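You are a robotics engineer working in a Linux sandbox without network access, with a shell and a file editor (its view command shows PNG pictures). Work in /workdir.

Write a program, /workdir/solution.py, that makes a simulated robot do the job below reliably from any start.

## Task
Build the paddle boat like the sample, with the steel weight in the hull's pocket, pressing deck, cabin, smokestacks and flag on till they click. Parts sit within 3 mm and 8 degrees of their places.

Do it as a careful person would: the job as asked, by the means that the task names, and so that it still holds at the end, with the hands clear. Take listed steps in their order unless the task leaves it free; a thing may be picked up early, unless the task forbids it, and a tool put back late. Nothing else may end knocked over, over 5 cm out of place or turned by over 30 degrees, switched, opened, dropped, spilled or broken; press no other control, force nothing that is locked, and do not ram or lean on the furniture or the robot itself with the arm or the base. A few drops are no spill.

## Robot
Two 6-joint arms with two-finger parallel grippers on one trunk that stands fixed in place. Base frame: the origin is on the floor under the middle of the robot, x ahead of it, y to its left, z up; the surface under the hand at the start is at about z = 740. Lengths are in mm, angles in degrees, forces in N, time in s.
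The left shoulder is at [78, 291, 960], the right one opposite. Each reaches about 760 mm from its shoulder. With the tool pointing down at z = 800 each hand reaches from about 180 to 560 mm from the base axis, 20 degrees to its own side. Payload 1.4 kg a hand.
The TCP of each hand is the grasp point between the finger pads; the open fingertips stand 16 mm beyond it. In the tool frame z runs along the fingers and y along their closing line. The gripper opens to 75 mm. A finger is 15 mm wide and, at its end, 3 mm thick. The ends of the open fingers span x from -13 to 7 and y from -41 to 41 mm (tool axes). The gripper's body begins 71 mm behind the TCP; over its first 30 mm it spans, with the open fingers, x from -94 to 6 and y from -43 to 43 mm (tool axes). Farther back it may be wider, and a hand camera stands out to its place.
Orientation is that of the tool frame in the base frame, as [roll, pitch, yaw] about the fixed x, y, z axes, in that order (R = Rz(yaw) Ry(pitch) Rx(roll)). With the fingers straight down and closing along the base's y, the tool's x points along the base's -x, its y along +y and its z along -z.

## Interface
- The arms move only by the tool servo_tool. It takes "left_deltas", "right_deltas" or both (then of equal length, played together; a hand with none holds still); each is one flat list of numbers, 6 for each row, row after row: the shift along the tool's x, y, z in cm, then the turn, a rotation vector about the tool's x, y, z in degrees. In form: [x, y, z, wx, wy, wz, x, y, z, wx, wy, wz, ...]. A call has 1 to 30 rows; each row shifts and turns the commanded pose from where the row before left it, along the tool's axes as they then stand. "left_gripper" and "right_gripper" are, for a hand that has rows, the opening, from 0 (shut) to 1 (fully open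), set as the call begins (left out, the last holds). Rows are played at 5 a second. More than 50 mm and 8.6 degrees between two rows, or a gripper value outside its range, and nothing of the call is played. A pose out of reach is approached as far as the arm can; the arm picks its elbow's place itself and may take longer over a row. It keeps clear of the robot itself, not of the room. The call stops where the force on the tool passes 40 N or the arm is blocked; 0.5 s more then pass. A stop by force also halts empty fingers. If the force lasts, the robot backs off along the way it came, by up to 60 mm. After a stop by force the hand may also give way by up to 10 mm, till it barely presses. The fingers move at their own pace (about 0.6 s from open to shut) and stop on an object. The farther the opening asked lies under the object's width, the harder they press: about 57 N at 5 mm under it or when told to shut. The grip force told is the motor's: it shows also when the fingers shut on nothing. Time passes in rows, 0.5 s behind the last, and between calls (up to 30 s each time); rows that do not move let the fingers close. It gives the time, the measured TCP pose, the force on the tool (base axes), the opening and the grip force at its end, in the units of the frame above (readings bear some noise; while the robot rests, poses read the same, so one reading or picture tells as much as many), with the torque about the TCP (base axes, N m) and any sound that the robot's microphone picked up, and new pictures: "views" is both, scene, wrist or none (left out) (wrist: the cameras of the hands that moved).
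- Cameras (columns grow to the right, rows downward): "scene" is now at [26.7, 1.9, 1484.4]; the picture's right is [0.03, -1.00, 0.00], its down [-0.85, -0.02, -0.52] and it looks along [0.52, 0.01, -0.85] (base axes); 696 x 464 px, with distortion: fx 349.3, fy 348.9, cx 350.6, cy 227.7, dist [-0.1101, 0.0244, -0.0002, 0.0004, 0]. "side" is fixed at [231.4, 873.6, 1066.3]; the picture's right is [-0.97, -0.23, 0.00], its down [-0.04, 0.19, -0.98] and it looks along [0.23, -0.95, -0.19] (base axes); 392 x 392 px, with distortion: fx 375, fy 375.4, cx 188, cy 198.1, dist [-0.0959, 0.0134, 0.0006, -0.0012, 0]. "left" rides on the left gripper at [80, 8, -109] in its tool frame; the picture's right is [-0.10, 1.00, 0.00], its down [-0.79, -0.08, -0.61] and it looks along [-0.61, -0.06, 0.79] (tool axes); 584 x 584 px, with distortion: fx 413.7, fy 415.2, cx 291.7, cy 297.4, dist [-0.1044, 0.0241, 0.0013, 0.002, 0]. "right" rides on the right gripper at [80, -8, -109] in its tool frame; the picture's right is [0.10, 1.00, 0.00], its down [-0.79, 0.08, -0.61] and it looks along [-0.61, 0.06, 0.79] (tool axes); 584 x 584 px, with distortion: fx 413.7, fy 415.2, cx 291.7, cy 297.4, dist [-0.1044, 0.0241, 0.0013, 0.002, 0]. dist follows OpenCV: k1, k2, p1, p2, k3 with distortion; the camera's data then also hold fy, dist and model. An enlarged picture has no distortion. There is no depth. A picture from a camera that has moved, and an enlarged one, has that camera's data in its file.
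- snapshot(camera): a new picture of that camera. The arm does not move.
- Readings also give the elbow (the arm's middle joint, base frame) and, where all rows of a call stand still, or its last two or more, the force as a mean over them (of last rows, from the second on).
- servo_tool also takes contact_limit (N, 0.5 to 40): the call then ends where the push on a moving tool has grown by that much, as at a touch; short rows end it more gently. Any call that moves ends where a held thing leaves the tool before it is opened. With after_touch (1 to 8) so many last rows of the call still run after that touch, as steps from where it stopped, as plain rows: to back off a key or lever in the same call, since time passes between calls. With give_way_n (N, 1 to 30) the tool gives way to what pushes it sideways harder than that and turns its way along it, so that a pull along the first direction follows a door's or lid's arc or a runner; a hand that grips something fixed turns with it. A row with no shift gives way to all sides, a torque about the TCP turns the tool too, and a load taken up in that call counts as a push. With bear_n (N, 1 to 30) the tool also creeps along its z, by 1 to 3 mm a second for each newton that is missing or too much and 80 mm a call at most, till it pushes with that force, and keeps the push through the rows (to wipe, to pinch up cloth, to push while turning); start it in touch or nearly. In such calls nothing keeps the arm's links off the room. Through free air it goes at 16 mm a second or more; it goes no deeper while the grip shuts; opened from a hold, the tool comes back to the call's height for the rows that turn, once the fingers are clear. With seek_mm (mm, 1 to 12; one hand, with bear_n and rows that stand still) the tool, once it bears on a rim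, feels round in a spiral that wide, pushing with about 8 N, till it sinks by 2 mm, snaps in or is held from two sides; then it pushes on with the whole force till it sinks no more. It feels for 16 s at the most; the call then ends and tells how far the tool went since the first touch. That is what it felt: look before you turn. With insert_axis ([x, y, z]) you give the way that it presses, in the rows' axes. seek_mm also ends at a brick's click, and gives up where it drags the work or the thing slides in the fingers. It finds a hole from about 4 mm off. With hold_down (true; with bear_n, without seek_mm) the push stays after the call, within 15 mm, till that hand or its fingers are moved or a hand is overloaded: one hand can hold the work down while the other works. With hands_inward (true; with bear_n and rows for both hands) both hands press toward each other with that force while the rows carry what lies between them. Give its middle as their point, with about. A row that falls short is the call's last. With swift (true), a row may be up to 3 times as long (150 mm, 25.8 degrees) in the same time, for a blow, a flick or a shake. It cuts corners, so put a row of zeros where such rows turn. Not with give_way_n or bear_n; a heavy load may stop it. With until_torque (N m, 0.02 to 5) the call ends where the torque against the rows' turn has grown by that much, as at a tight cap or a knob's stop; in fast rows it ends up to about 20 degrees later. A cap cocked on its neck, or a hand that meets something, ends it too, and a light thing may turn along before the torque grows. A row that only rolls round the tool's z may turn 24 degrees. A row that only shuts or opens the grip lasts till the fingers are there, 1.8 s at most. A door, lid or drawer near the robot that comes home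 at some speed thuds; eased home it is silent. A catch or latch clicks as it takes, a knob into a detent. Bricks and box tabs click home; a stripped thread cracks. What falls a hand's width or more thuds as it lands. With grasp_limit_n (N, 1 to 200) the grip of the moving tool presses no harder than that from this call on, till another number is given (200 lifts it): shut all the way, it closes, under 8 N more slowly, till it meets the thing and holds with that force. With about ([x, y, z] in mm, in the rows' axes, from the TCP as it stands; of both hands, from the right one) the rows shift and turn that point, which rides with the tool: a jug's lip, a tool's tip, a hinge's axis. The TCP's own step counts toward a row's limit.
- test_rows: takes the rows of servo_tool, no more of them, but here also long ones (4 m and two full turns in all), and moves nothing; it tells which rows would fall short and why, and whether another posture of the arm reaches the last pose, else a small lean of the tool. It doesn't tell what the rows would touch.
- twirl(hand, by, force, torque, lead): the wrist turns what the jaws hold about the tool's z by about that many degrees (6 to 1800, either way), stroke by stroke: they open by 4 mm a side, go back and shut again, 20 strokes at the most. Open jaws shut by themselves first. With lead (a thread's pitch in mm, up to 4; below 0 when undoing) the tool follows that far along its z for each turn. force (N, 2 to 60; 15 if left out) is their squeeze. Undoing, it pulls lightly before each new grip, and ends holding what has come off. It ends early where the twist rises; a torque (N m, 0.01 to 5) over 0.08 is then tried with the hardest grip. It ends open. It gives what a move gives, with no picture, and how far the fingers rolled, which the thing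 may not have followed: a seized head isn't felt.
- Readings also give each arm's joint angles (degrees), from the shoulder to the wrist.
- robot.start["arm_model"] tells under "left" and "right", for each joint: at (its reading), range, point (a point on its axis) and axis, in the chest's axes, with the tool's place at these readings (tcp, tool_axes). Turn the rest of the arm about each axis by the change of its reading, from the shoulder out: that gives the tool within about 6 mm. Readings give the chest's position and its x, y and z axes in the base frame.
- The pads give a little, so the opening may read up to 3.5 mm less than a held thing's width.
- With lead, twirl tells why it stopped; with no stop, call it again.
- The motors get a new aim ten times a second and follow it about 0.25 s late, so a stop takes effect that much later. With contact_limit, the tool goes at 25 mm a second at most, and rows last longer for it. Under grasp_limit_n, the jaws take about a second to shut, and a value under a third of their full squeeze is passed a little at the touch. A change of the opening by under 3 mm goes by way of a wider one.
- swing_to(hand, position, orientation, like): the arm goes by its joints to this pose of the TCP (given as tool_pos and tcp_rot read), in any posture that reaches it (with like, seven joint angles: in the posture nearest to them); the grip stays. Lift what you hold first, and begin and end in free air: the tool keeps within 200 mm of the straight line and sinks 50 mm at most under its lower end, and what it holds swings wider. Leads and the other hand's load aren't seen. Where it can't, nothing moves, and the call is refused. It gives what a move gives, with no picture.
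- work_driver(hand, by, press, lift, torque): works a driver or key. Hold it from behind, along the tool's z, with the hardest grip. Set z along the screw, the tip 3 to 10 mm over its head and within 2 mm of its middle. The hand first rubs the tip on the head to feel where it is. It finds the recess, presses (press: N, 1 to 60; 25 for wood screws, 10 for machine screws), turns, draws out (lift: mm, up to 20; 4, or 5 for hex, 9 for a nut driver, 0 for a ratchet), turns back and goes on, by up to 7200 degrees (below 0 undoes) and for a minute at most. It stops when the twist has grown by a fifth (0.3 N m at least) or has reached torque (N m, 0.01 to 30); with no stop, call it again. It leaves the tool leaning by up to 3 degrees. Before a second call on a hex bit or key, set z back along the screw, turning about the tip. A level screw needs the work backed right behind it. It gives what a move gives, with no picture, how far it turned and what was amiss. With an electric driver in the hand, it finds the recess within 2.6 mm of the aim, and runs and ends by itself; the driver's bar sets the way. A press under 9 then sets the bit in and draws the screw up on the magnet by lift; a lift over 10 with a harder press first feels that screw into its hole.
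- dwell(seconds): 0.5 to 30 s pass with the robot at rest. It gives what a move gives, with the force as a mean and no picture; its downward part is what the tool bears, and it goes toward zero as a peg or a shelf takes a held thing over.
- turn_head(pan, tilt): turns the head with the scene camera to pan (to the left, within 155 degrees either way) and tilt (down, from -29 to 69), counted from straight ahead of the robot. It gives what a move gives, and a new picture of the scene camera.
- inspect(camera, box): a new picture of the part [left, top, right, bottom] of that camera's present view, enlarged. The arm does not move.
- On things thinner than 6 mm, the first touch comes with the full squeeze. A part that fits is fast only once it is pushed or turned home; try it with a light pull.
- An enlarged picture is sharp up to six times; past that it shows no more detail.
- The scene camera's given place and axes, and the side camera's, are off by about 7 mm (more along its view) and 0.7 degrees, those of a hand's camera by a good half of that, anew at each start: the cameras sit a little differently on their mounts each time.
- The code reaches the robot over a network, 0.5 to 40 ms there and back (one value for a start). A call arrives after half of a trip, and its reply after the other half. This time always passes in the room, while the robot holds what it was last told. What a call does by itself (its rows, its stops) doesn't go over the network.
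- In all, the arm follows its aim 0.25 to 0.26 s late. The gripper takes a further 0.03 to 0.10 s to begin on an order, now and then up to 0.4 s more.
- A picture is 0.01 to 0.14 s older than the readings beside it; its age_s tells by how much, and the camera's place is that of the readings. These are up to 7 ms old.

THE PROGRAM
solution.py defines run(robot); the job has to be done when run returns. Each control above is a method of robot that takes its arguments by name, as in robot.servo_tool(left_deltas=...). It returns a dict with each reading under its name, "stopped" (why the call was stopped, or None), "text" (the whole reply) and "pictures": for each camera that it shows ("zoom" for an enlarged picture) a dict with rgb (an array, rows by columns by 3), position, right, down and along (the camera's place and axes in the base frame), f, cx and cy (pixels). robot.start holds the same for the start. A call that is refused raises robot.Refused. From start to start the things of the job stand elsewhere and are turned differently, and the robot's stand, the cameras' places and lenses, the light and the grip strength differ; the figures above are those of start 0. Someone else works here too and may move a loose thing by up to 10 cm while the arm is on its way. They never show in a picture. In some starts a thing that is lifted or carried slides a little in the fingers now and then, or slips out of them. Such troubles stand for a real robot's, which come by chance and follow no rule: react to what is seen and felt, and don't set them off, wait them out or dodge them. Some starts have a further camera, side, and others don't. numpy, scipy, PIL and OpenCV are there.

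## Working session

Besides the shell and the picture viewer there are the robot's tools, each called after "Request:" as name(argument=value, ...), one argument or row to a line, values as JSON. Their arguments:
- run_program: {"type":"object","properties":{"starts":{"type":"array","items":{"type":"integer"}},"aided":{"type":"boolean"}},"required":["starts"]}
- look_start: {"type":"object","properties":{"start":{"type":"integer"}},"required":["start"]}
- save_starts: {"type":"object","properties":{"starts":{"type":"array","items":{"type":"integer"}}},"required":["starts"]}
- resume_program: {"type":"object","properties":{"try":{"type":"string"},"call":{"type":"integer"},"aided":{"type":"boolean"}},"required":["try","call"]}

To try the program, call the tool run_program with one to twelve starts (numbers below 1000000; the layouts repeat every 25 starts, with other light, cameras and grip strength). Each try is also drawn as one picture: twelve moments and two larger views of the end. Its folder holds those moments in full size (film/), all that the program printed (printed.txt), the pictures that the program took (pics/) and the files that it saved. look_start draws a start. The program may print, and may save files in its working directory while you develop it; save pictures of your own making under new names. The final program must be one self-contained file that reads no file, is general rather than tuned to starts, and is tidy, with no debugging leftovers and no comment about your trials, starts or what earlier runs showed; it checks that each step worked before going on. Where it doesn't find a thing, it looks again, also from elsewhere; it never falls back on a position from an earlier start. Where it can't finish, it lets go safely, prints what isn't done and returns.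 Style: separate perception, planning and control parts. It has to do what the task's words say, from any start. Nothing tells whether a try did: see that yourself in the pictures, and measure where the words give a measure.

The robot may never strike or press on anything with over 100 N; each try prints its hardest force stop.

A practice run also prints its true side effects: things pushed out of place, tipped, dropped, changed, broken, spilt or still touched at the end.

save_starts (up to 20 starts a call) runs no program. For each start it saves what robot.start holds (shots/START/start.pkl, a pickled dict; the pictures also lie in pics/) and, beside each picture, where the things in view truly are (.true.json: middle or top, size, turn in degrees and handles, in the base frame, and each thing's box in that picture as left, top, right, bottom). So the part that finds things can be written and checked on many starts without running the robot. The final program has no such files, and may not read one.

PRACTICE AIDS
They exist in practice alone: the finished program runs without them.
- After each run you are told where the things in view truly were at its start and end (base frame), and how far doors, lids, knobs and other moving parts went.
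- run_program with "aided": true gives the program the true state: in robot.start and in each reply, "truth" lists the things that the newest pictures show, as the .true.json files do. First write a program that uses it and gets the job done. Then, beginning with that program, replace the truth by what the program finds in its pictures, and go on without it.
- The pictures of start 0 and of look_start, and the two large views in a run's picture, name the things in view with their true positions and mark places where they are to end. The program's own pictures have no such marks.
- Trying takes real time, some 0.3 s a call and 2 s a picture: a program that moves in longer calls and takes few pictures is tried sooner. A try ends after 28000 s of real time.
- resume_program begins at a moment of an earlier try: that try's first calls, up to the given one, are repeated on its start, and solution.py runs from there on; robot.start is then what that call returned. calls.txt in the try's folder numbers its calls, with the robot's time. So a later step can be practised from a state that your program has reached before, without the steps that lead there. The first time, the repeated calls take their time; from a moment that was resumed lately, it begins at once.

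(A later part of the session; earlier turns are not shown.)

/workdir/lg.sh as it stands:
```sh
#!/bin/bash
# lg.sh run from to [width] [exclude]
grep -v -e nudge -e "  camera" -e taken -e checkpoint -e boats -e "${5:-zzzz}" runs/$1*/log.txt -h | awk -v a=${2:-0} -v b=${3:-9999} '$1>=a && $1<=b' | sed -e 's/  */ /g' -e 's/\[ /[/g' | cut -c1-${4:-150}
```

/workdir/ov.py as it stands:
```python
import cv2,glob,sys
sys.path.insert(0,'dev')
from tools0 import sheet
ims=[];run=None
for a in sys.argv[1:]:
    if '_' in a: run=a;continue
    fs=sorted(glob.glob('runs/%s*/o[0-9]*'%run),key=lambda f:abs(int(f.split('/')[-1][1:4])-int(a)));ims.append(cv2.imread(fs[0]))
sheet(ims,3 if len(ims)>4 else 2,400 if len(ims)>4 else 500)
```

Request:
run_program(
  starts=[112,113,117,118,119,136,146,147],
)

```text
start 112: the program ran to its end; ended at 346 s after 255 calls; force stops 0; side effects: none; picture: runs/025_start112/film.png
truly, at the start (base frame, mm): steel weight middle [424.0, 325.0, 752.0], turned -166.0 degrees; paddle wheel axle middle [595.0, 370.0, 770.0], turned -118.0 degrees; orange life ring middle [426.0, -24.0, 751.0], turned 138.0 degrees; white deck middle [702.0, 294.0, 762.0], turned -85.0 degrees; yellow cabin middle [459.0, 60.0, 768.0], turned 102.0 degrees; red smokestack middle [516.0, 106.0, 765.0], turned 71.0 degrees; red smokestack middle [513.0, -300.0, 765.0], turned -16.0 degrees; green flag middle [558.0, -283.0, 775.0], turned 174.0 degrees; red pennant middle [470.0, 495.0, 782.0], turned -90.0 degrees; red pennant middle [470.0, 558.0, 782.0], turned -90.0 degrees; purple pail middle [472.0, 632.0, 766.0], turned -90.0 degrees; yellow hopper middle [540.0, 498.0, 773.0], turned -90.0 degrees; boat work board middle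 [568.0, 50.0, 750.0], turned -90.0 degrees; blue hull middle [575.0, 56.0, 766.0], turned -90.0 degrees; sample boat middle [645.0, -193.0, 793.0], turned -90.0 degrees; green sieve middle [532.0, 593.0, 760.0], turned -90.0 degrees
truly, at the end (base frame, mm): steel weight middle [575.0, 77.0, 761.0], turned 89.0 degrees; paddle wheel axle middle [575.0, 76.0, 772.0], turned -91.0 degrees; orange life ring middle [575.0, 115.0, 788.0], turned -113.0 degrees; white deck middle [575.0, 57.0, 788.0], turned -90.0 degrees; yellow cabin middle [575.0, 64.0, 799.0], turned 90.0 degrees; red smokestack middle [575.0, 79.0, 821.0], turned 56.0 degrees; red smokestack middle [575.0, 49.0, 821.0], turned 30.0 degrees; green flag middle [574.0, 5.0, 807.0], turned -89.0 degrees
Setback: the life ring lies otherwise than planned.
The boat is built.

start 113: the program ran to its end; ended at 454 s after 320 calls; force stops 0; side effects: none; picture: runs/025_start113/film.png
truly, at the start (base frame, mm): steel weight middle [515.0, -70.0, 745.0], turned 43.0 degrees; paddle wheel axle middle [699.0, -81.0, 770.0], turned 31.0 degrees; orange life ring middle [190.0, -546.0, 757.0], turned 0.0 degrees; white deck middle [669.0, -303.0, 764.0], turned 19.0 degrees; yellow cabin middle [446.0, -196.0, 768.0], turned -3.0 degrees; red smokestack middle [176.0, -460.0, 765.0], turned -74.0 degrees; red smokestack middle [361.0, -303.0, 765.0], turned -111.0 degrees; green flag middle [241.0, -388.0, 775.0], turned 89.0 degrees; blue hull middle [482.0, -331.0, 766.0], turned -135.0 degrees; boat work board middle [472.0, -330.0, 750.0], turned -135.0 degrees; sample boat middle [355.0, -557.0, 793.0], turned -135.0 degrees
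truly, at the end (base frame, mm): steel weight middle [496.0, -317.0, 761.0], turned 45.0 degrees; paddle wheel axle middle [497.0, -316.0, 772.0], turned -135.0 degrees; orange life ring middle [525.0, -290.0, 788.0], turned 103.0 degrees; white deck middle [482.0, -330.0, 788.0], turned -135.0 degrees; yellow cabin middle [487.0, -325.0, 799.0], turned 45.0 degrees; red smokestack middle [176.0, -459.0, 765.0], turned -74.0 degrees; red smokestack middle [498.0, -315.0, 821.0], turned -113.0 degrees; green flag middle [241.0, -388.0, 775.0], turned 89.0 degrees
Setback: there is no free way.
Setback: there is no free way.
Setback: there is no free way.
Setback: there is no free way.
Setback: there is no free way.
Setback: there is no free way.
Setback: there is no free way.
Setback: there is no free way.
Setback: there is no free way.
Stopped: the smokestack could not be fitted.
Not done: smokestack, flag.

start 117: the program ran to its end; ended at 600 s after 396 calls; force stops 0; side effects: none; picture: runs/025_start117/film.png
truly, at the start (base frame, mm): steel weight middle [497.0, 50.0, 757.0], turned 36.0 degrees; paddle wheel axle middle [552.0, 264.0, 770.0], turned 65.0 degrees; orange life ring middle [541.0, -199.0, 757.0], turned 75.0 degrees; white deck middle [695.0, 236.0, 764.0], turned -93.0 degrees; yellow cabin middle [478.0, 163.0, 765.0], turned 64.0 degrees; red smokestack middle [526.0, -317.0, 765.0], turned 63.0 degrees; red smokestack middle [617.0, -120.0, 765.0], turned -125.0 degrees; green flag middle [587.0, -312.0, 775.0], turned 30.0 degrees; red pennant middle [520.0, 445.0, 782.0], turned -90.0 degrees; red pennant middle [520.0, 508.0, 782.0], turned -90.0 degrees; purple pail middle [522.0, 582.0, 766.0],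 turned -90.0 degrees; yellow hopper middle [590.0, 448.0, 773.0], turned -90.0 degrees; green sieve middle [582.0, 543.0, 760.0], turned -90.0 degrees; white catch pan middle [530.0, 655.0, 760.0], turned -2.0 degrees; sample boat middle [695.0, -243.0, 793.0], turned -90.0 degrees; boat work board middle [618.0, 0.0, 750.0], turned -90.0 degrees
truly, at the end (base frame, mm): steel weight middle [624.0, 24.0, 761.0], turned 91.0 degrees; paddle wheel axle middle [626.0, 24.0, 772.0], turned 91.0 degrees; orange life ring middle [625.0, 65.0, 788.0], turned 99.0 degrees; white deck middle [625.0, 6.0, 788.0], turned -89.0 degrees; yellow cabin middle [625.0, 13.0, 799.0], turned 90.0 degrees; red smokestack middle [625.0, -2.0, 821.0], turned 110.0 degrees; red smokestack middle [625.0, 28.0, 821.0], turned -110.0 degrees; green flag middle [626.0, -46.0, 807.0], turned -89.0 degrees
Setback: the steel weight does not go in.
The boat is built.

start 118: the program ran to its end; ended at 383 s after 271 calls; force stops 0; side effects: none; picture: runs/025_start118/film.png
truly, at the start (base frame, mm): steel weight middle [319.0, 66.0, 749.0], turned 78.0 degrees; paddle wheel axle middle [351.0, 341.0, 765.0], turned -90.0 degrees; orange life ring middle [540.0, -4.0, 757.0], turned 158.0 degrees; white deck middle [610.0, 152.0, 760.0], turned -91.0 degrees; yellow cabin middle [552.0, 327.0, 768.0], turned 168.0 degrees; red smokestack middle [380.0, -17.0, 765.0], turned 50.0 degrees; red smokestack middle [414.0, -331.0, 765.0], turned -73.0 degrees; green flag middle [332.0, -300.0, 763.0], turned 35.0 degrees; boat work board middle [468.0, 0.0, 750.0], turned -90.0 degrees; blue hull middle [475.0, 6.0, 766.0], turned -90.0 degrees; sample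 boat middle [545.0, -243.0, 793.0], turned -90.0 degrees; red pennant middle [370.0, 445.0, 782.0], turned -90.0 degrees; yellow hopper middle [440.0, 448.0, 773.0], turned -90.0 degrees
truly, at the end (base frame, mm): steel weight middle [475.0, 24.0, 761.0], turned 90.0 degrees; paddle wheel axle middle [476.0, 25.0, 772.0], turned -90.0 degrees; orange life ring middle [477.0, 64.0, 788.0], turned 142.0 degrees; white deck middle [475.0, 6.0, 788.0], turned -90.0 degrees; yellow cabin middle [475.0, 13.0, 799.0], turned 89.0 degrees; red smokestack middle [475.0, 28.0, 821.0], turned 64.0 degrees; red smokestack middle [475.0, -2.0, 821.0], turned -11.0 degrees; green flag middle [475.0, -46.0, 807.0], turned -90.0 degrees; red pennant middle [370.0, 445.0, 782.0], turned -90.0 degrees; yellow hopper middle [440.0, 448.0, 773.0], turned -90.0 degrees
The boat is built.

start 119: the program ran to its end; ended at 1219 s after 866 calls; force stops 0; side effects: none; picture: runs/025_start119/film.png
truly, at the start (base frame, mm): steel weight middle [448.0, -39.0, 757.0], turned -125.0 degrees; paddle wheel axle middle [473.0, 351.0, 770.0], turned -19.0 degrees; orange life ring middle [540.0, -305.0, 757.0], turned -99.0 degrees; white deck middle [617.0, 341.0, 764.0], turned 123.0 degrees; yellow cabin middle [469.0, 122.0, 768.0], turned 175.0 degrees; red smokestack middle [689.0, 146.0, 765.0], turned 142.0 degrees; red smokestack middle [426.0, -202.0, 749.0], turned -92.0 degrees; green flag middle [666.0, -74.0, 775.0], turned -153.0 degrees; red pennant middle [470.0, 495.0, 782.0], turned -90.0 degrees; red pennant middle [470.0, 558.0, 782.0], turned -90.0 degrees; yellow hopper middle [540.0, 498.0, 773.0], turned -90.0 degrees; purple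 pail middle [472.0, 632.0, 766.0], turned -90.0 degrees; green sieve middle [532.0, 593.0, 760.0], turned -90.0 degrees; sample boat middle [645.0, -193.0, 793.0], turned -90.0 degrees; white catch pan middle [480.0, 705.0, 760.0], turned -2.0 degrees; sample mill middle [643.0, 539.0, 878.0], turned -90.0 degrees
truly, at the end (base frame, mm): steel weight middle [578.0, 75.0, 766.0], turned -89.0 degrees; paddle wheel axle middle [576.0, 75.0, 776.0], turned -89.0 degrees; orange life ring middle [572.0, 115.0, 792.0], turned -31.0 degrees; white deck middle [575.0, 56.0, 792.0], turned -89.0 degrees; yellow cabin middle [573.0, 63.0, 803.0], turned -89.0 degrees; red smokestack middle [431.0, 107.0, 753.0], turned -161.0 degrees; red smokestack middle [426.0, -202.0, 749.0], turned -92.0 degrees; green flag middle [667.0, -74.0, 775.0], turned -153.0 degrees
Setback: stopped in row 16 (left hand): the held thing left the tool; the commanded pose is now the measured one.
Setback: stopped in row 2 (left hand): the arm was blocked; the commanded pose is now the measured one.
Setback: the smokestack does not sit right.
Setback: the smokestack does not sit right.
Setback: the smokestack does not sit right.
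Setback: the smokestack does not sit right.
Setback: stopped in row 3 (right hand): the arm was blocked; the commanded pose is now the measured one.
Setback: the smokestack does not sit right.
Setback: stopped in row 2 (right hand): the arm was blocked; the commanded pose is now the measured one.
Setback: a row was out of reach.
Stopped: the smokestack could not be fitted.
Not done: smokestack, smokestack, flag.

start 136: the program ran to its end; ended at 351 s after 250 calls; force stops 0; side effects: none; picture: runs/025_start136/film.png
truly, at the start (base frame, mm): steel weight middle [371.0, 95.0, 752.0], turned 46.0 degrees; paddle wheel axle middle [623.0, 25.0, 765.0], turned -103.0 degrees; orange life ring middle [463.0, -109.0, 757.0], turned -9.0 degrees; white deck middle [595.0, 149.0, 764.0], turned 78.0 degrees; yellow cabin middle [457.0, 166.0, 768.0], turned -130.0 degrees; red smokestack middle [422.0, 0.0, 765.0], turned 53.0 degrees; red smokestack middle [507.0, -302.0, 765.0], turned -121.0 degrees; green flag middle [514.0, -387.0, 775.0], turned -17.0 degrees; red pennant middle [420.0, 458.0, 782.0], turned -90.0 degrees; red pennant middle [420.0, 395.0, 782.0], turned -90.0 degrees; purple pail middle [422.0, 532.0, 766.0], turned -90.0 degrees; boat work board middle [518.0, -50.0, 750.0], turned -90.0 degrees; blue hull middle [525.0, -44.0, 766.0], turned -90.0 degrees; yellow hopper middle [490.0, 398.0, 773.0], turned -90.0 degrees; sample boat middle [595.0, -293.0, 793.0], turned -90.0 degrees; green sieve middle [482.0, 493.0, 760.0], turned -90.0 degrees
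truly, at the end (base frame, mm): steel weight middle [524.0, -25.0, 761.0], turned 90.0 degrees; paddle wheel axle middle [525.0, -24.0, 772.0], turned -90.0 degrees; orange life ring middle [525.0, 14.0, 788.0], turned -10.0 degrees; white deck middle [524.0, -44.0, 788.0], turned -90.0 degrees; yellow cabin middle [524.0, -37.0, 799.0], turned -90.0 degrees; red smokestack middle [524.0, -22.0, 821.0], turned 39.0 degrees; red smokestack middle [524.0, -52.0, 821.0], turned -58.0 degrees; green flag middle [524.0, -95.0, 808.0], turned -90.0 degrees; red pennant middle [420.0, 395.0, 782.0], turned -90.0 degrees
Setback: the steel weight lies otherwise than planned.
The boat is built.

start 146: the program ran to its end; ended at 402 s after 261 calls; force stops 0; side effects: none; picture: runs/025_start146/film.png
truly, at the start (base frame, mm): steel weight middle [637.0, 73.0, 757.0], turned 40.0 degrees; paddle wheel axle middle [475.0, 41.0, 770.0], turned 170.0 degrees; orange life ring middle [569.0, -277.0, 757.0], turned -19.0 degrees; white deck middle [622.0, 159.0, 764.0], turned -160.0 degrees; yellow cabin middle [455.0, 236.0, 768.0], turned 46.0 degrees; red smokestack middle [488.0, -39.0, 765.0], turned -113.0 degrees; red smokestack middle [476.0, -164.0, 765.0], turned 123.0 degrees; green flag middle [481.0, -339.0, 775.0], turned 52.0 degrees; red pennant middle [470.0, 458.0, 782.0], turned -90.0 degrees; red pennant middle [470.0, 395.0, 782.0], turned -90.0 degrees; purple pail middle [472.0, 532.0, 766.0], turned -90.0 degrees; white catch pan middle [480.0, 605.0, 760.0], turned -2.0 degrees; yellow hopper middle [540.0, 398.0, 773.0], turned -90.0 degrees; green sieve middle [532.0, 493.0, 760.0], turned -90.0 degrees; sample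 mill middle [643.0, 439.0, 878.0], turned -90.0 degrees; white top plate middle [480.0, 715.0, 761.0], turned -90.0 degrees
truly, at the end (base frame, mm): steel weight middle [574.0, -24.0, 761.0], turned 91.0 degrees; paddle wheel axle middle [575.0, -25.0, 772.0], turned 90.0 degrees; orange life ring middle [575.0, 15.0, 788.0], turned 23.0 degrees; white deck middle [574.0, -43.0, 788.0], turned -90.0 degrees; yellow cabin middle [574.0, -36.0, 799.0], turned 90.0 degrees; red smokestack middle [574.0, -21.0, 821.0], turned -116.0 degrees; red smokestack middle [574.0, -51.0, 821.0], turned 172.0 degrees; green flag middle [574.0, -95.0, 808.0], turned -90.0 degrees
The boat is built.

start 147: the program ran to its end; ended at 385 s after 260 calls; force stops 0; side effects: none; picture: runs/025_start147/film.png
truly, at the start (base frame, mm): steel weight middle [510.0, 233.0, 757.0], turned -130.0 degrees; paddle wheel axle middle [542.0, 396.0, 770.0], turned -105.0 degrees; orange life ring middle [525.0, -171.0, 757.0], turned 2.0 degrees; white deck middle [731.0, 332.0, 764.0], turned -53.0 degrees; yellow cabin middle [735.0, 152.0, 768.0], turned 145.0 degrees; red smokestack middle [464.0, -160.0, 753.0], turned 155.0 degrees; red smokestack middle [553.0, -315.0, 765.0], turned 65.0 degrees; green flag middle [470.0, -63.0, 763.0], turned 171.0 degrees; red pennant middle [520.0, 495.0, 782.0], turned -90.0 degrees; red pennant middle [520.0, 558.0, 782.0], turned -90.0 degrees; purple pail middle [522.0, 632.0, 766.0], turned -90.0 degrees; yellow hopper middle [590.0, 498.0, 773.0], turned -90.0 degrees; sample boat middle [695.0, -193.0, 793.0], turned -90.0 degrees; green sieve middle [582.0, 593.0, 760.0], turned -90.0 degrees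; white catch pan middle [530.0, 705.0, 760.0], turned -2.0 degrees; boat work board middle [618.0, 50.0, 750.0], turned -90.0 degrees
truly, at the end (base frame, mm): steel weight middle [624.0, 76.0, 761.0], turned -90.0 degrees; paddle wheel axle middle [623.0, 76.0, 772.0], turned -90.0 degrees; orange life ring middle [624.0, 117.0, 788.0], turned 5.0 degrees; white deck middle [624.0, 57.0, 788.0], turned -90.0 degrees; yellow cabin middle [624.0, 64.0, 799.0], turned 90.0 degrees; red smokestack middle [625.0, 79.0, 821.0], turned -175.0 degrees; red smokestack middle [624.0, 49.0, 821.0], turned 113.0 degrees; green flag middle [624.0, 5.0, 807.0], turned -90.0 degrees
The boat is built.
```

```bash
cd /workdir; for s in 113 119; do echo == $s; ./lg.sh 025_start$s 0 9999 150 | grep -e PLAN -e SETBACK -e RESULT -e LOST -e search -e found -e '>>'; done
```

```text
== 113
 12 10 found cabin 0.84 [-70.3 -121. 15.8] lean 0 up 1.0
 12 10 found paddle wheel axle 0.91 [-330.4 -22.8 17.9] lean 0 up 1.0
 12 10 found smokestack 0.85 [65.4 -105.2 13.5] lean 0 up 1.0
 12 10 found life ring 0.85 [357. -55.6 5. ] lean 0 up 1.0
 12 10 found flag 0.81 [209.9 -131.1 23.4] lean 0 up 1.0
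 12 10 found deck 0.93 [-152.3 112.4 11.8] lean 0 up 1.0
 12 10 found steel weight 0.98 [-207.1 -161.1 -6.5] lean 0 up 1.0
 26 51 PLAN steel weight right 1.53 final True w 18 34.00 34.00 [-207.1 -161.1 -6.5] tilt [14.9 15. ]
 78 122 RESULT steel weight [0.9 -0.1 2. ] 1.37 clicked False
 78 122 PLAN paddle wheel axle right 2.19 final True w 6 30.00 30.00 [-330.4 -22.8 17.9] tilt [40. 0.]
 98 152 RESULT paddle wheel axle [-1. 0.2 -0.3] 0.14 clicked False
 98 152 PLAN deck right 3.33 final False w 8 32.00 32.00 [-152.3 112.4 11.8] tilt [25. 25.]
113 176 PLAN deck right 1.16 final True w 44 68.00 68.00 [-136.9 -0.6 11.6] tilt [9.9 10. ]
152 227 >> heard: snap
157 231 RESULT deck [-0.2 0.1 -0.8] 0.15 clicked True
157 231 PLAN life ring right 0.83 final True w 28 52.00 52.00 [357. -55.6 5. ] tilt [4.9 5. ]
179 262 RESULT life ring [-0.7 1.2 -0.1] 0.17 clicked False
179 262 PLAN cabin right 0.35 final True w 40 64.00 64.00 [-70.3 -121. 15.8] tilt [0.3 0. ]
202 292 >> heard: snap
207 296 RESULT cabin [-0.3 0.2 -0. ] 1.61 clicked True
207 296 PLAN smokestack right 0.04 final True w 19 43.00 43.00 [65.4 -105.2 13.5] tilt [4.9 5. ]
224 317 >> heard: snap
229 322 RESULT smokestack [0.1 -0.2 0.5] 0.31 clicked True
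237 327 found flag 0.83 [210.7 -130.8 23.4] lean 0 up 1.0
239 334 search smokestack []
239 334 SETBACK there is no free way
247 342 found flag 0.84 [210.7 -130.9 23.4] lean 0 up 1.0
249 349 search smokestack []
249 349 SETBACK there is no free way
257 356 found flag 0.83 [210.7 -130.8 23.4] lean 0 up 1.0
259 363 search smokestack []
259 363 SETBACK there is no free way
267 370 found flag 0.83 [210.6 -130.8 23.4] lean 0 up 1.0
269 377 search smokestack []
269 377 SETBACK there is no free way
277 384 found flag 0.83 [210.7 -130.8 23.4] lean 0 up 1.0
279 391 search smokestack []
279 391 SETBACK there is no free way
287 398 found flag 0.83 [210.7 -130.8 23.4] lean 0 up 1.0
289 405 search smokestack []
289 405 SETBACK there is no free way
297 413 found flag 0.84 [210.7 -130.8 23.4] lean 0 up 1.0
299 419 search smokestack []
299 419 SETBACK there is no free way
307 426 found flag 0.83 [210.7 -130.8 23.4] lean 0 up 1.0
309 434 search smokestack []
309 434 SETBACK there is no free way
317 441 found flag 0.84 [210.7 -130.8 23.4] lean 0 up 1.0
319 448 search smokestack []
319 448 SETBACK there is no free way
== 119
 12 9 found cabin 0.84 [-65.4 -106. 15.7] lean 0 up 1.0
 12 9 found paddle wheel axle 0.94 [-294.1 -101.8 17.8] lean 0 up 1.0
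 12 9 found smokestack 0.89 [-89.7 114.2 13.4] lean 0 up 1.0
 12 9 found smokestack 0.87 [257.6 -149.3 -2.7] lean 0 up 0.0
 12 9 found life ring 0.87 [359.7 -36. 5. ] lean 0 up 1.0
 12 9 found flag 0.83 [129.8 90.5 23.5] lean 0 up 1.0
 12 9 found deck 0.88 [-285. 43.6 11.6] lean 0 up 1.0
 12 9 found steel weight 0.99 [95.1 -127.9 5.4] lean 0 up 1.0
 27 51 PLAN steel weight left 4.79 final True w 40 64.00 64.00 [95.1 -127.9 5.4] tilt [29.9 30. ]
 50 90 RESULT steel weight [-0.3 1.4 -0.6] 0.77 clicked False
 50 90 PLAN paddle wheel axle left 3.36 final True w 6 30.00 30.00 [-294.1 -101.8 17.8] tilt [31.6 30. ]
 81 127 RESULT paddle wheel axle [0.1 0.1 -0.4] 0.08 clicked False
 81 127 PLAN deck left 5.62 final False w 8 32.00 32.00 [-285. 43.6 11.6] tilt [39.9 35. ]
 90 144 >> stopped in row 16 (left hand): the held thing left the tool; the commanded pose is now the measured one
 90 144 SETBACK stopped in row 16 (left hand): the held thing left the tool; the commanded pose is now the measured one
 90 144 LOST [-216.4 -14.9 50.3 1. ]
100 152 found cabin 0.84 [-64.7 -105.5 15.7] lean 0 up 1.0
100 152 found smokestack 0.90 [-89.3 114.4 13.4] lean 0 up 1.0
100 152 found smokestack 0.86 [257.9 -148.7 -2.7] lean 0 up 0.0
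100 152 found life ring 0.85 [359.4 -35.8 5. ] lean 0 up 1.0
100 152 found flag 0.82 [130. 90.6 23.5] lean 0 up 1.0
100 152 found deck 0.96 [-250.6 2.2 11.7] lean 2 up 1.0
100 152 PLAN deck left 1.34 final False w 28 52.00 52.00 [-250.6 2.2 11.7] tilt [24.2 25. ]
113 178 PLAN deck left 2.88 final True w 44 68.00 68.00 [-188.3 -2.1 11.9] tilt [34.9 35. ]
138 210 >> heard: snap
143 214 RESULT deck [0. 0.2 -0.3] 0.57 clicked True
143 214 PLAN life ring right 0.63 final False w 28 52.00 52.00 [359.4 -35.8 5. ] tilt [9.9 10. ]
160 246 PLAN life ring left 2.78 final True w 28 52.00 44.00 [122.7 -91.2 4.4] tilt [30.2 30. ]
181 276 RESULT life ring [-0. -0.1 0.1] 0.09 clicked False
181 276 PLAN cabin left 3.41 final True w 56 75.00 75.00 [-64.7 -105.5 15.7] tilt [35. 35.]
201 303 >> heard: snap
206 307 RESULT cabin [0.1 0.7 0.1] 0.70 clicked True
206 307 PLAN smokestack left 4.09 final True w 19 43.00 43.00 [-89.3 114.4 13.4] tilt [45. 45.]
320 451 >> stopped in row 2 (left hand): the arm was blocked; the commanded pose is now the measured one
320 451 SETBACK stopped in row 2 (left hand): the arm was blocked; the commanded pose is now the measured one
329 466 PLAN smokestack left 2.21 final True w 19 43.00 43.00 [-35.9 -103.7 12. ] tilt [30.9 30. ]
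391 557 RESULT smokestack [0.5 -2.2 2.3] 7.83 clicked False
391 557 SETBACK the smokestack does not sit right
391 557 PLAN smokestack left 2.72 final True w 19 43.00 43.00 [-21.6 -4.1 69.7] tilt [37.1 30. ]
439 630 RESULT smokestack [0.6 -1.5 1.6] 7.92 clicked False
439 630 SETBACK the smokestack does not sit right
439 630 PLAN smokestack left 3.12 final True w 19 43.00 43.00 [-21.5 -3.4 69. ] tilt [37.2 30. ]
474 686 RESULT smokestack [0.6 -1.4 1.4] 7.79 clicked False
474 686 SETBACK the smokestack does not sit right
474 686 PLAN smokestack left 3.52 final True w 19 43.00 43.00 [-21.5 -3.3 68.8] tilt [37.1 30. ]
518 755 RESULT smokestack [0.5 -1.3 1.1] 7.79 clicked False
518 755 SETBACK the smokestack does not sit right
518 755 PLAN smokestack right 3.70 final True w 19 43.00 43.00 [-21.6 -3.1 68.5] tilt [50.4 45. ]
643 919 >> stopped in row 3 (right hand): the arm was blocked; the commanded pose is now the measured one
643 919 SETBACK stopped in row 3 (right hand): the arm was blocked; the commanded pose is now the measured one
652 936 PLAN smokestack left 3.79 final True w 19 43.00 43.00 [-28.6 -100.6 12.3] tilt [30.1 30. ]
778 1084 RESULT smokestack [0.1 -1.8 1.4] 7.04 clicked False
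778 1084 SETBACK the smokestack does not sit right
778 1084 PLAN smokestack right 4.05 final True w 19 43.00 43.00 [-22. -3.4 68.8] tilt [49.9 45. ]
831 1162 >> stopped in row 2 (right hand): the arm was blocked; the commanded pose is now the measured one
831 1162 SETBACK stopped in row 2 (right hand): the arm was blocked; the commanded pose is now the measured one
840 1178 PLAN smokestack left 4.14 final True w 19 43.00 43.00 [-27.2 -100.6 12.3] tilt [30. 30.]
857 1203 >> left hand out of reach, approached as far as the arm can: row 1 (row 1: the arm can't take that pose from this posture; short by 14.0 mm a
857 1203 SETBACK a row was out of reach
```

View /workdir/runs/025_start119/film.png

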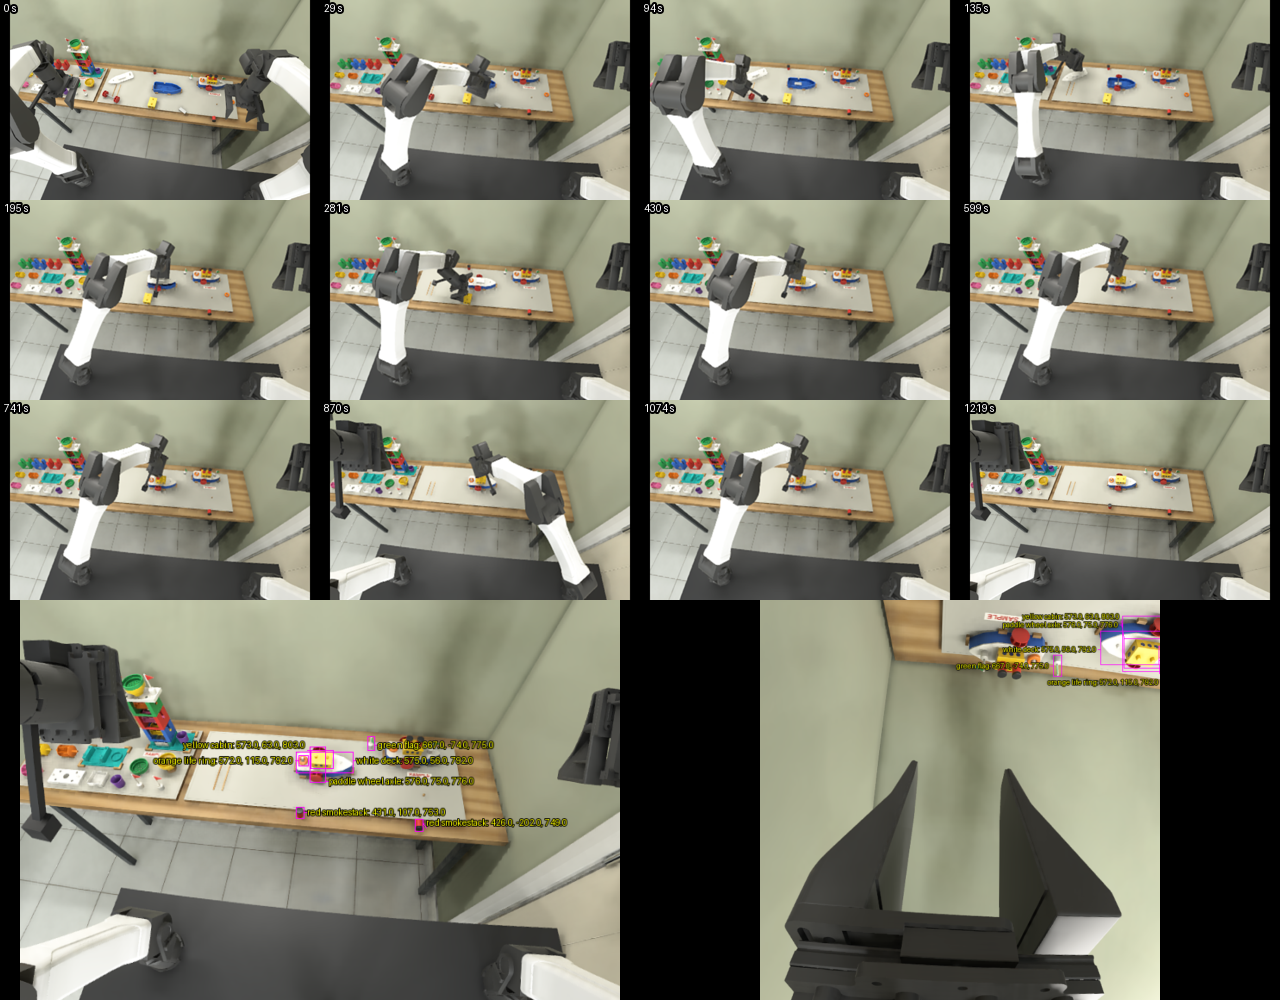

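```bash
cd /workdir && ./lg.sh 025_start119 206 275 150 | head -60; python ov.py 025_start119 218 224 232 240 256 300
```

```text
206 307 placed 0.93 False [-0.4 0.3 0.2 0. -0.1 0. ]
206 307 sight cabin 0.90 [-0. 0.2 -0.1 0.5 0.1 -0.1] [83.4 96.1]
206 307 RESULT cabin [0.1 0.7 0.1] 0.70 clicked True
206 307 PLAN smokestack left 4.09 final True w 19 43.00 43.00 [-89.3 114.4 13.4] tilt [45. 45.]
208 310 placed 0.00 False [0. 0. 0. 0. 0. 0.]
208 310 sight smokestack 0.88 [1.6 2.2 -0.6 1.3 -0.4 -0.1] [76.]
210 312 placed 0.00 False [-0. -0.4 0.1 0. -0. -0. ]
210 312 sight smokestack 0.94 [-0.6 0.8 -0.3 0.7 -0.2 -0.2] [86.2]
212 314 settle 1 [0.4 -0.2 1. 0.2 -0.3 -0.2]
213 316 gripped 17.60 19
216 320 placed 0.21 False [-0. -1.6 0.2 0.2 -0. 0.1]
216 320 sight smokestack 0.93 [2.5 -0.2 0.2 -0. -0.8 0.1] [89.5]
218 323 settle 1 [0.1 0. 0.5 0.1 -1. 1.1]
219 323 placed 0.16 False [1.1 -0.4 0.7 -0. 0.1 0.1]
219 323 sight smokestack 0.94 [0. -0. -0. 0. -0. 0.] [91.8]
219 323 lined 4.50 [0. -0. 0.5 0.1 -1. 1.1]
221 325 placed 0.19 False [1.4 -0.5 0.5 0. 0.2 0. ]
221 325 sight smokestack 0.94 [-0. -0. -0. 0. -0. 0.] [92.1]
221 325 sunk 0.80 [0. 0.] [0.9 2.1 11.8 0.5 0.7 -1.1] [-1.3 0.4 3.3]
224 330 placed 0.21 False [1.4 -0.5 0.6 -0. 0.2 0. ]
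224 330 sight smokestack 0.95 [-0. -0. 0. -0. 0. 0.] [92.9]
224 330 sunk 1.30 [0. 0.] [1.8 4.3 11.6 0.9 0.6 -1.1] [-2.2 0.7 3.2]
226 333 settle 1 [-0. 0.3 -0.9 0.4 -0.9 0.9]
227 333 placed 0.22 False [1.3 -0.4 1.1 -0. 0.2 0.1]
227 333 sight smokestack 0.94 [0. 0. 0. 0. 0. 0.] [93.5]
227 333 lined 5.92 [-0. 0.3 -0.9 0.4 -0.9 0.9]
229 335 placed 0.21 False [1.4 -0.5 0.9 -0. 0.2 0. ]
229 335 sight smokestack 0.94 [-0. 0. -0. 0. -0. 0.] [91.9]
229 335 sunk 0.80 [0. 0.] [0.4 0.6 11.4 -0. 0.8 -0.9] [-2.4 0.3 3.1]
232 340 placed 0.18 False [1.2 -0.5 1.5 -0.1 0.1 0.1]
232 340 sight smokestack 0.94 [-0. -0. 0. -0. 0. 0.] [92.1]
232 340 sunk 1.30 [0. 0.] [1.5 3.1 11.3 0.4 0.6 -0.9] [-4.9 1.5 2.5]
235 344 settle 1 [-0.1 0.3 0. 0.5 -0.3 0.2]
236 344 placed 0.17 False [1.4 -0.7 0.9 0. 0.2 0.1]
236 344 sight smokestack 0.94 [0. 0. 0. -0. 0. 0.] [92.8]
236 344 lined 4.99 [-0.1 0.2 0. 0.6 -0.3 0.2]
238 346 placed 0.16 False [1.1 -0.4 1.2 -0. 0.1 0.1]
238 346 sight smokestack 0.95 [-0. -0. -0. 0. -0. 0.] [90.]
238 346 sunk 0.80 [-0.2 -0.4] [0.3 0.6 11.2 -0.2 0.2 -0.2] [-6.6 2.7 2.7]
241 352 placed 0.23 False [1.2 0.1 -0.2 0. 0.1 0.1]
241 352 sight smokestack 0.94 [-0. -0. -0. -0. 0. 0.] [93.1]
241 352 sunk 1.30 [-0.2 -0.4] [1.6 3.4 11.6 0.4 -0. -0.2] [-2.9 0.9 3.1]
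242 353 settle 0 [0.1 0.2 -1.6 0.7 -0.4 0.2]
243 353 placed 0.18 False [1.2 -0.5 1.1 -0. 0.1 0. ]
243 353 sight smokestack 0.95 [0. 0. 0. 0. 0. 0.] [94.1]
243 353 lined 6.62 [0.1 0.2 -1.6 0.7 -0.4 0.2]
245 356 placed 0.21 False [0.8 0.3 -0.2 0. 0.1 0. ]
245 356 sight smokestack 0.94 [-0. -0. -0. -0. -0. 0.] [89.7]
245 356 sunk 0.80 [-0.2 -0.6] [0.3 0.5 11.5 -0.4 0.3 -0.2] [-4. 2.1 2.4]
248 361 placed 0.23 False [1.1 0.4 -0.3 0. 0.1 0. ]
248 361 sight smokestack 0.93 [-0. -0. 0. -0. 0. 0.] [90.2]
248 361 sunk 1.30 [-0.2 -0.6] [1. 2.8 11.4 0. 0.2 -0.1] [-3.8 2. 2.3]
252 366 settle 2 [-0.3 -0.4 -0.7 0.4 0. -0.3]
253 366 placed 0.21 False [1.8 -1. 1.2 0. 0.2 0.1]
253 366 sight smokestack 0.93 [0. 0. 0. 0. 0. 0.] [89.8]
253 366 lined 5.71 [-0.3 -0.5 -0.7 0.4 0. -0.3]
255 368 placed 0.20 False [0.9 0.1 -0.4 0. 0.1 0. ]
255 368 sight smokestack 0.93 [-0. -0. -0. -0. 0. 0.] [87.1]
255 368 sunk 0.80 [-0.2 -0.8] [0.7 1.1 11.5 -0.1 -0.2 0.3] [-5.8 2.6 3.3]
258 374 placed 0.22 False [1.2 0.2 -0.2 0. 0.1 -0. ]
```

View /workdir/v/a.png

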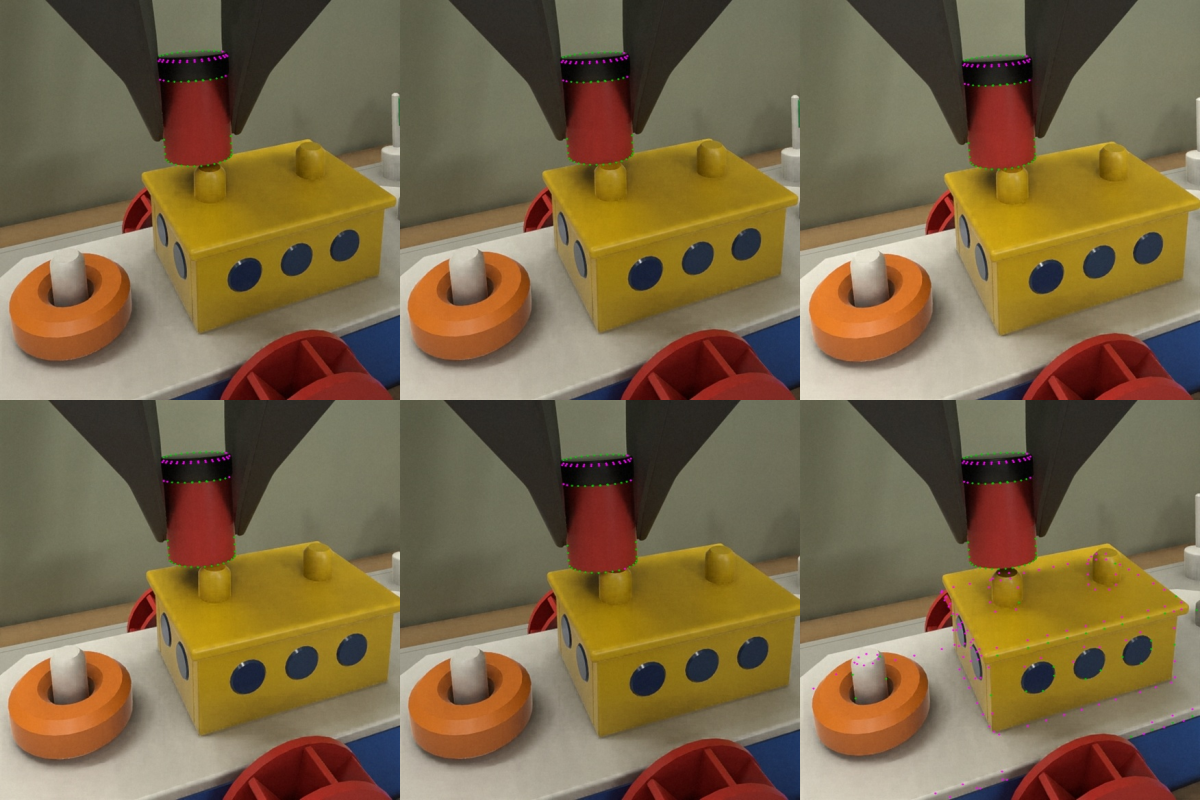

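```bash
cd /workdir; ls; wc -l dev/*.py; cat solution.py; cat build.py
```

```text
all_truth.txt
bench.py
build.py
cal.pkl
dev
dev_solution.py
ed.py
final.py
fing.pkl
lg.sh
mont.py
ov.py
pics
runs
shots
solution.py
st1.py
start0
t1.py
t10.py
t11.py
t12.py
t13.py
t14.py
t15.py
t16.py
t17.py
t18.py
t19.py
t2.py
t20.py
t21.py
t22.py
t23.py
t24.py
t25.py
t3.py
t4.py
t5.py
t6.py
t7.py
t8.py
t9.py
tv.py
v
   252 dev/arm.py
    61 dev/devlog.py
    52 dev/explore.py
   260 dev/eyes.py
   253 dev/fit.py
    83 dev/geom.py
   169 dev/kin.py
    21 dev/kin0.py
   257 dev/models.py
   427 dev/plan.py
    85 dev/pm.py
   138 dev/scene.py
   260 dev/see.py
   175 dev/shapes.py
   354 dev/task.py
    59 dev/tools0.py
    18 dev/truth.py
  2924 total
import sys;sys.path.insert(0,'/workdir/dev')
import task
from task import *
RESUME=None
if RESUME:
    init=Builder.__init__
    def resumed(b,robot):
        init(b,robot);resume(b,'/workdir/runs/'+RESUME)
    Builder.__init__=resumed
import re
ORDER=[("Geometry",["geom"]),("The arms' kinematics",["kin"]),("Models of the things",["shapes","models"]),("Perception",["fit","scene","see","eyes"]),("Planning",["plan"]),("Control",["arm"]),("The job",["task"])]
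HEAD=open('dev/head.txt').read()
out=[HEAD.rstrip()]
for title,mods in ORDER:
    first=True
    for m in mods:
        L=[];dedent=False
        for l in open(f'dev/{m}.py').read().split('\n'):
            if re.match(r'(import |from \S+ import )',l): continue
            if l.endswith('# dev'):
                dedent=l.split('#')[0].rstrip().endswith(':');continue
            if dedent: l=l[4:];dedent=False
            L.append(l)
        t='\n'.join(L).strip('\n')
        out.append((f'# ---- {title} '.ljust(120,'-')+'\n\n' if first else '')+t);first=False
open('final.py','w').write('\n\n\n'.join(out)+'\n')
```

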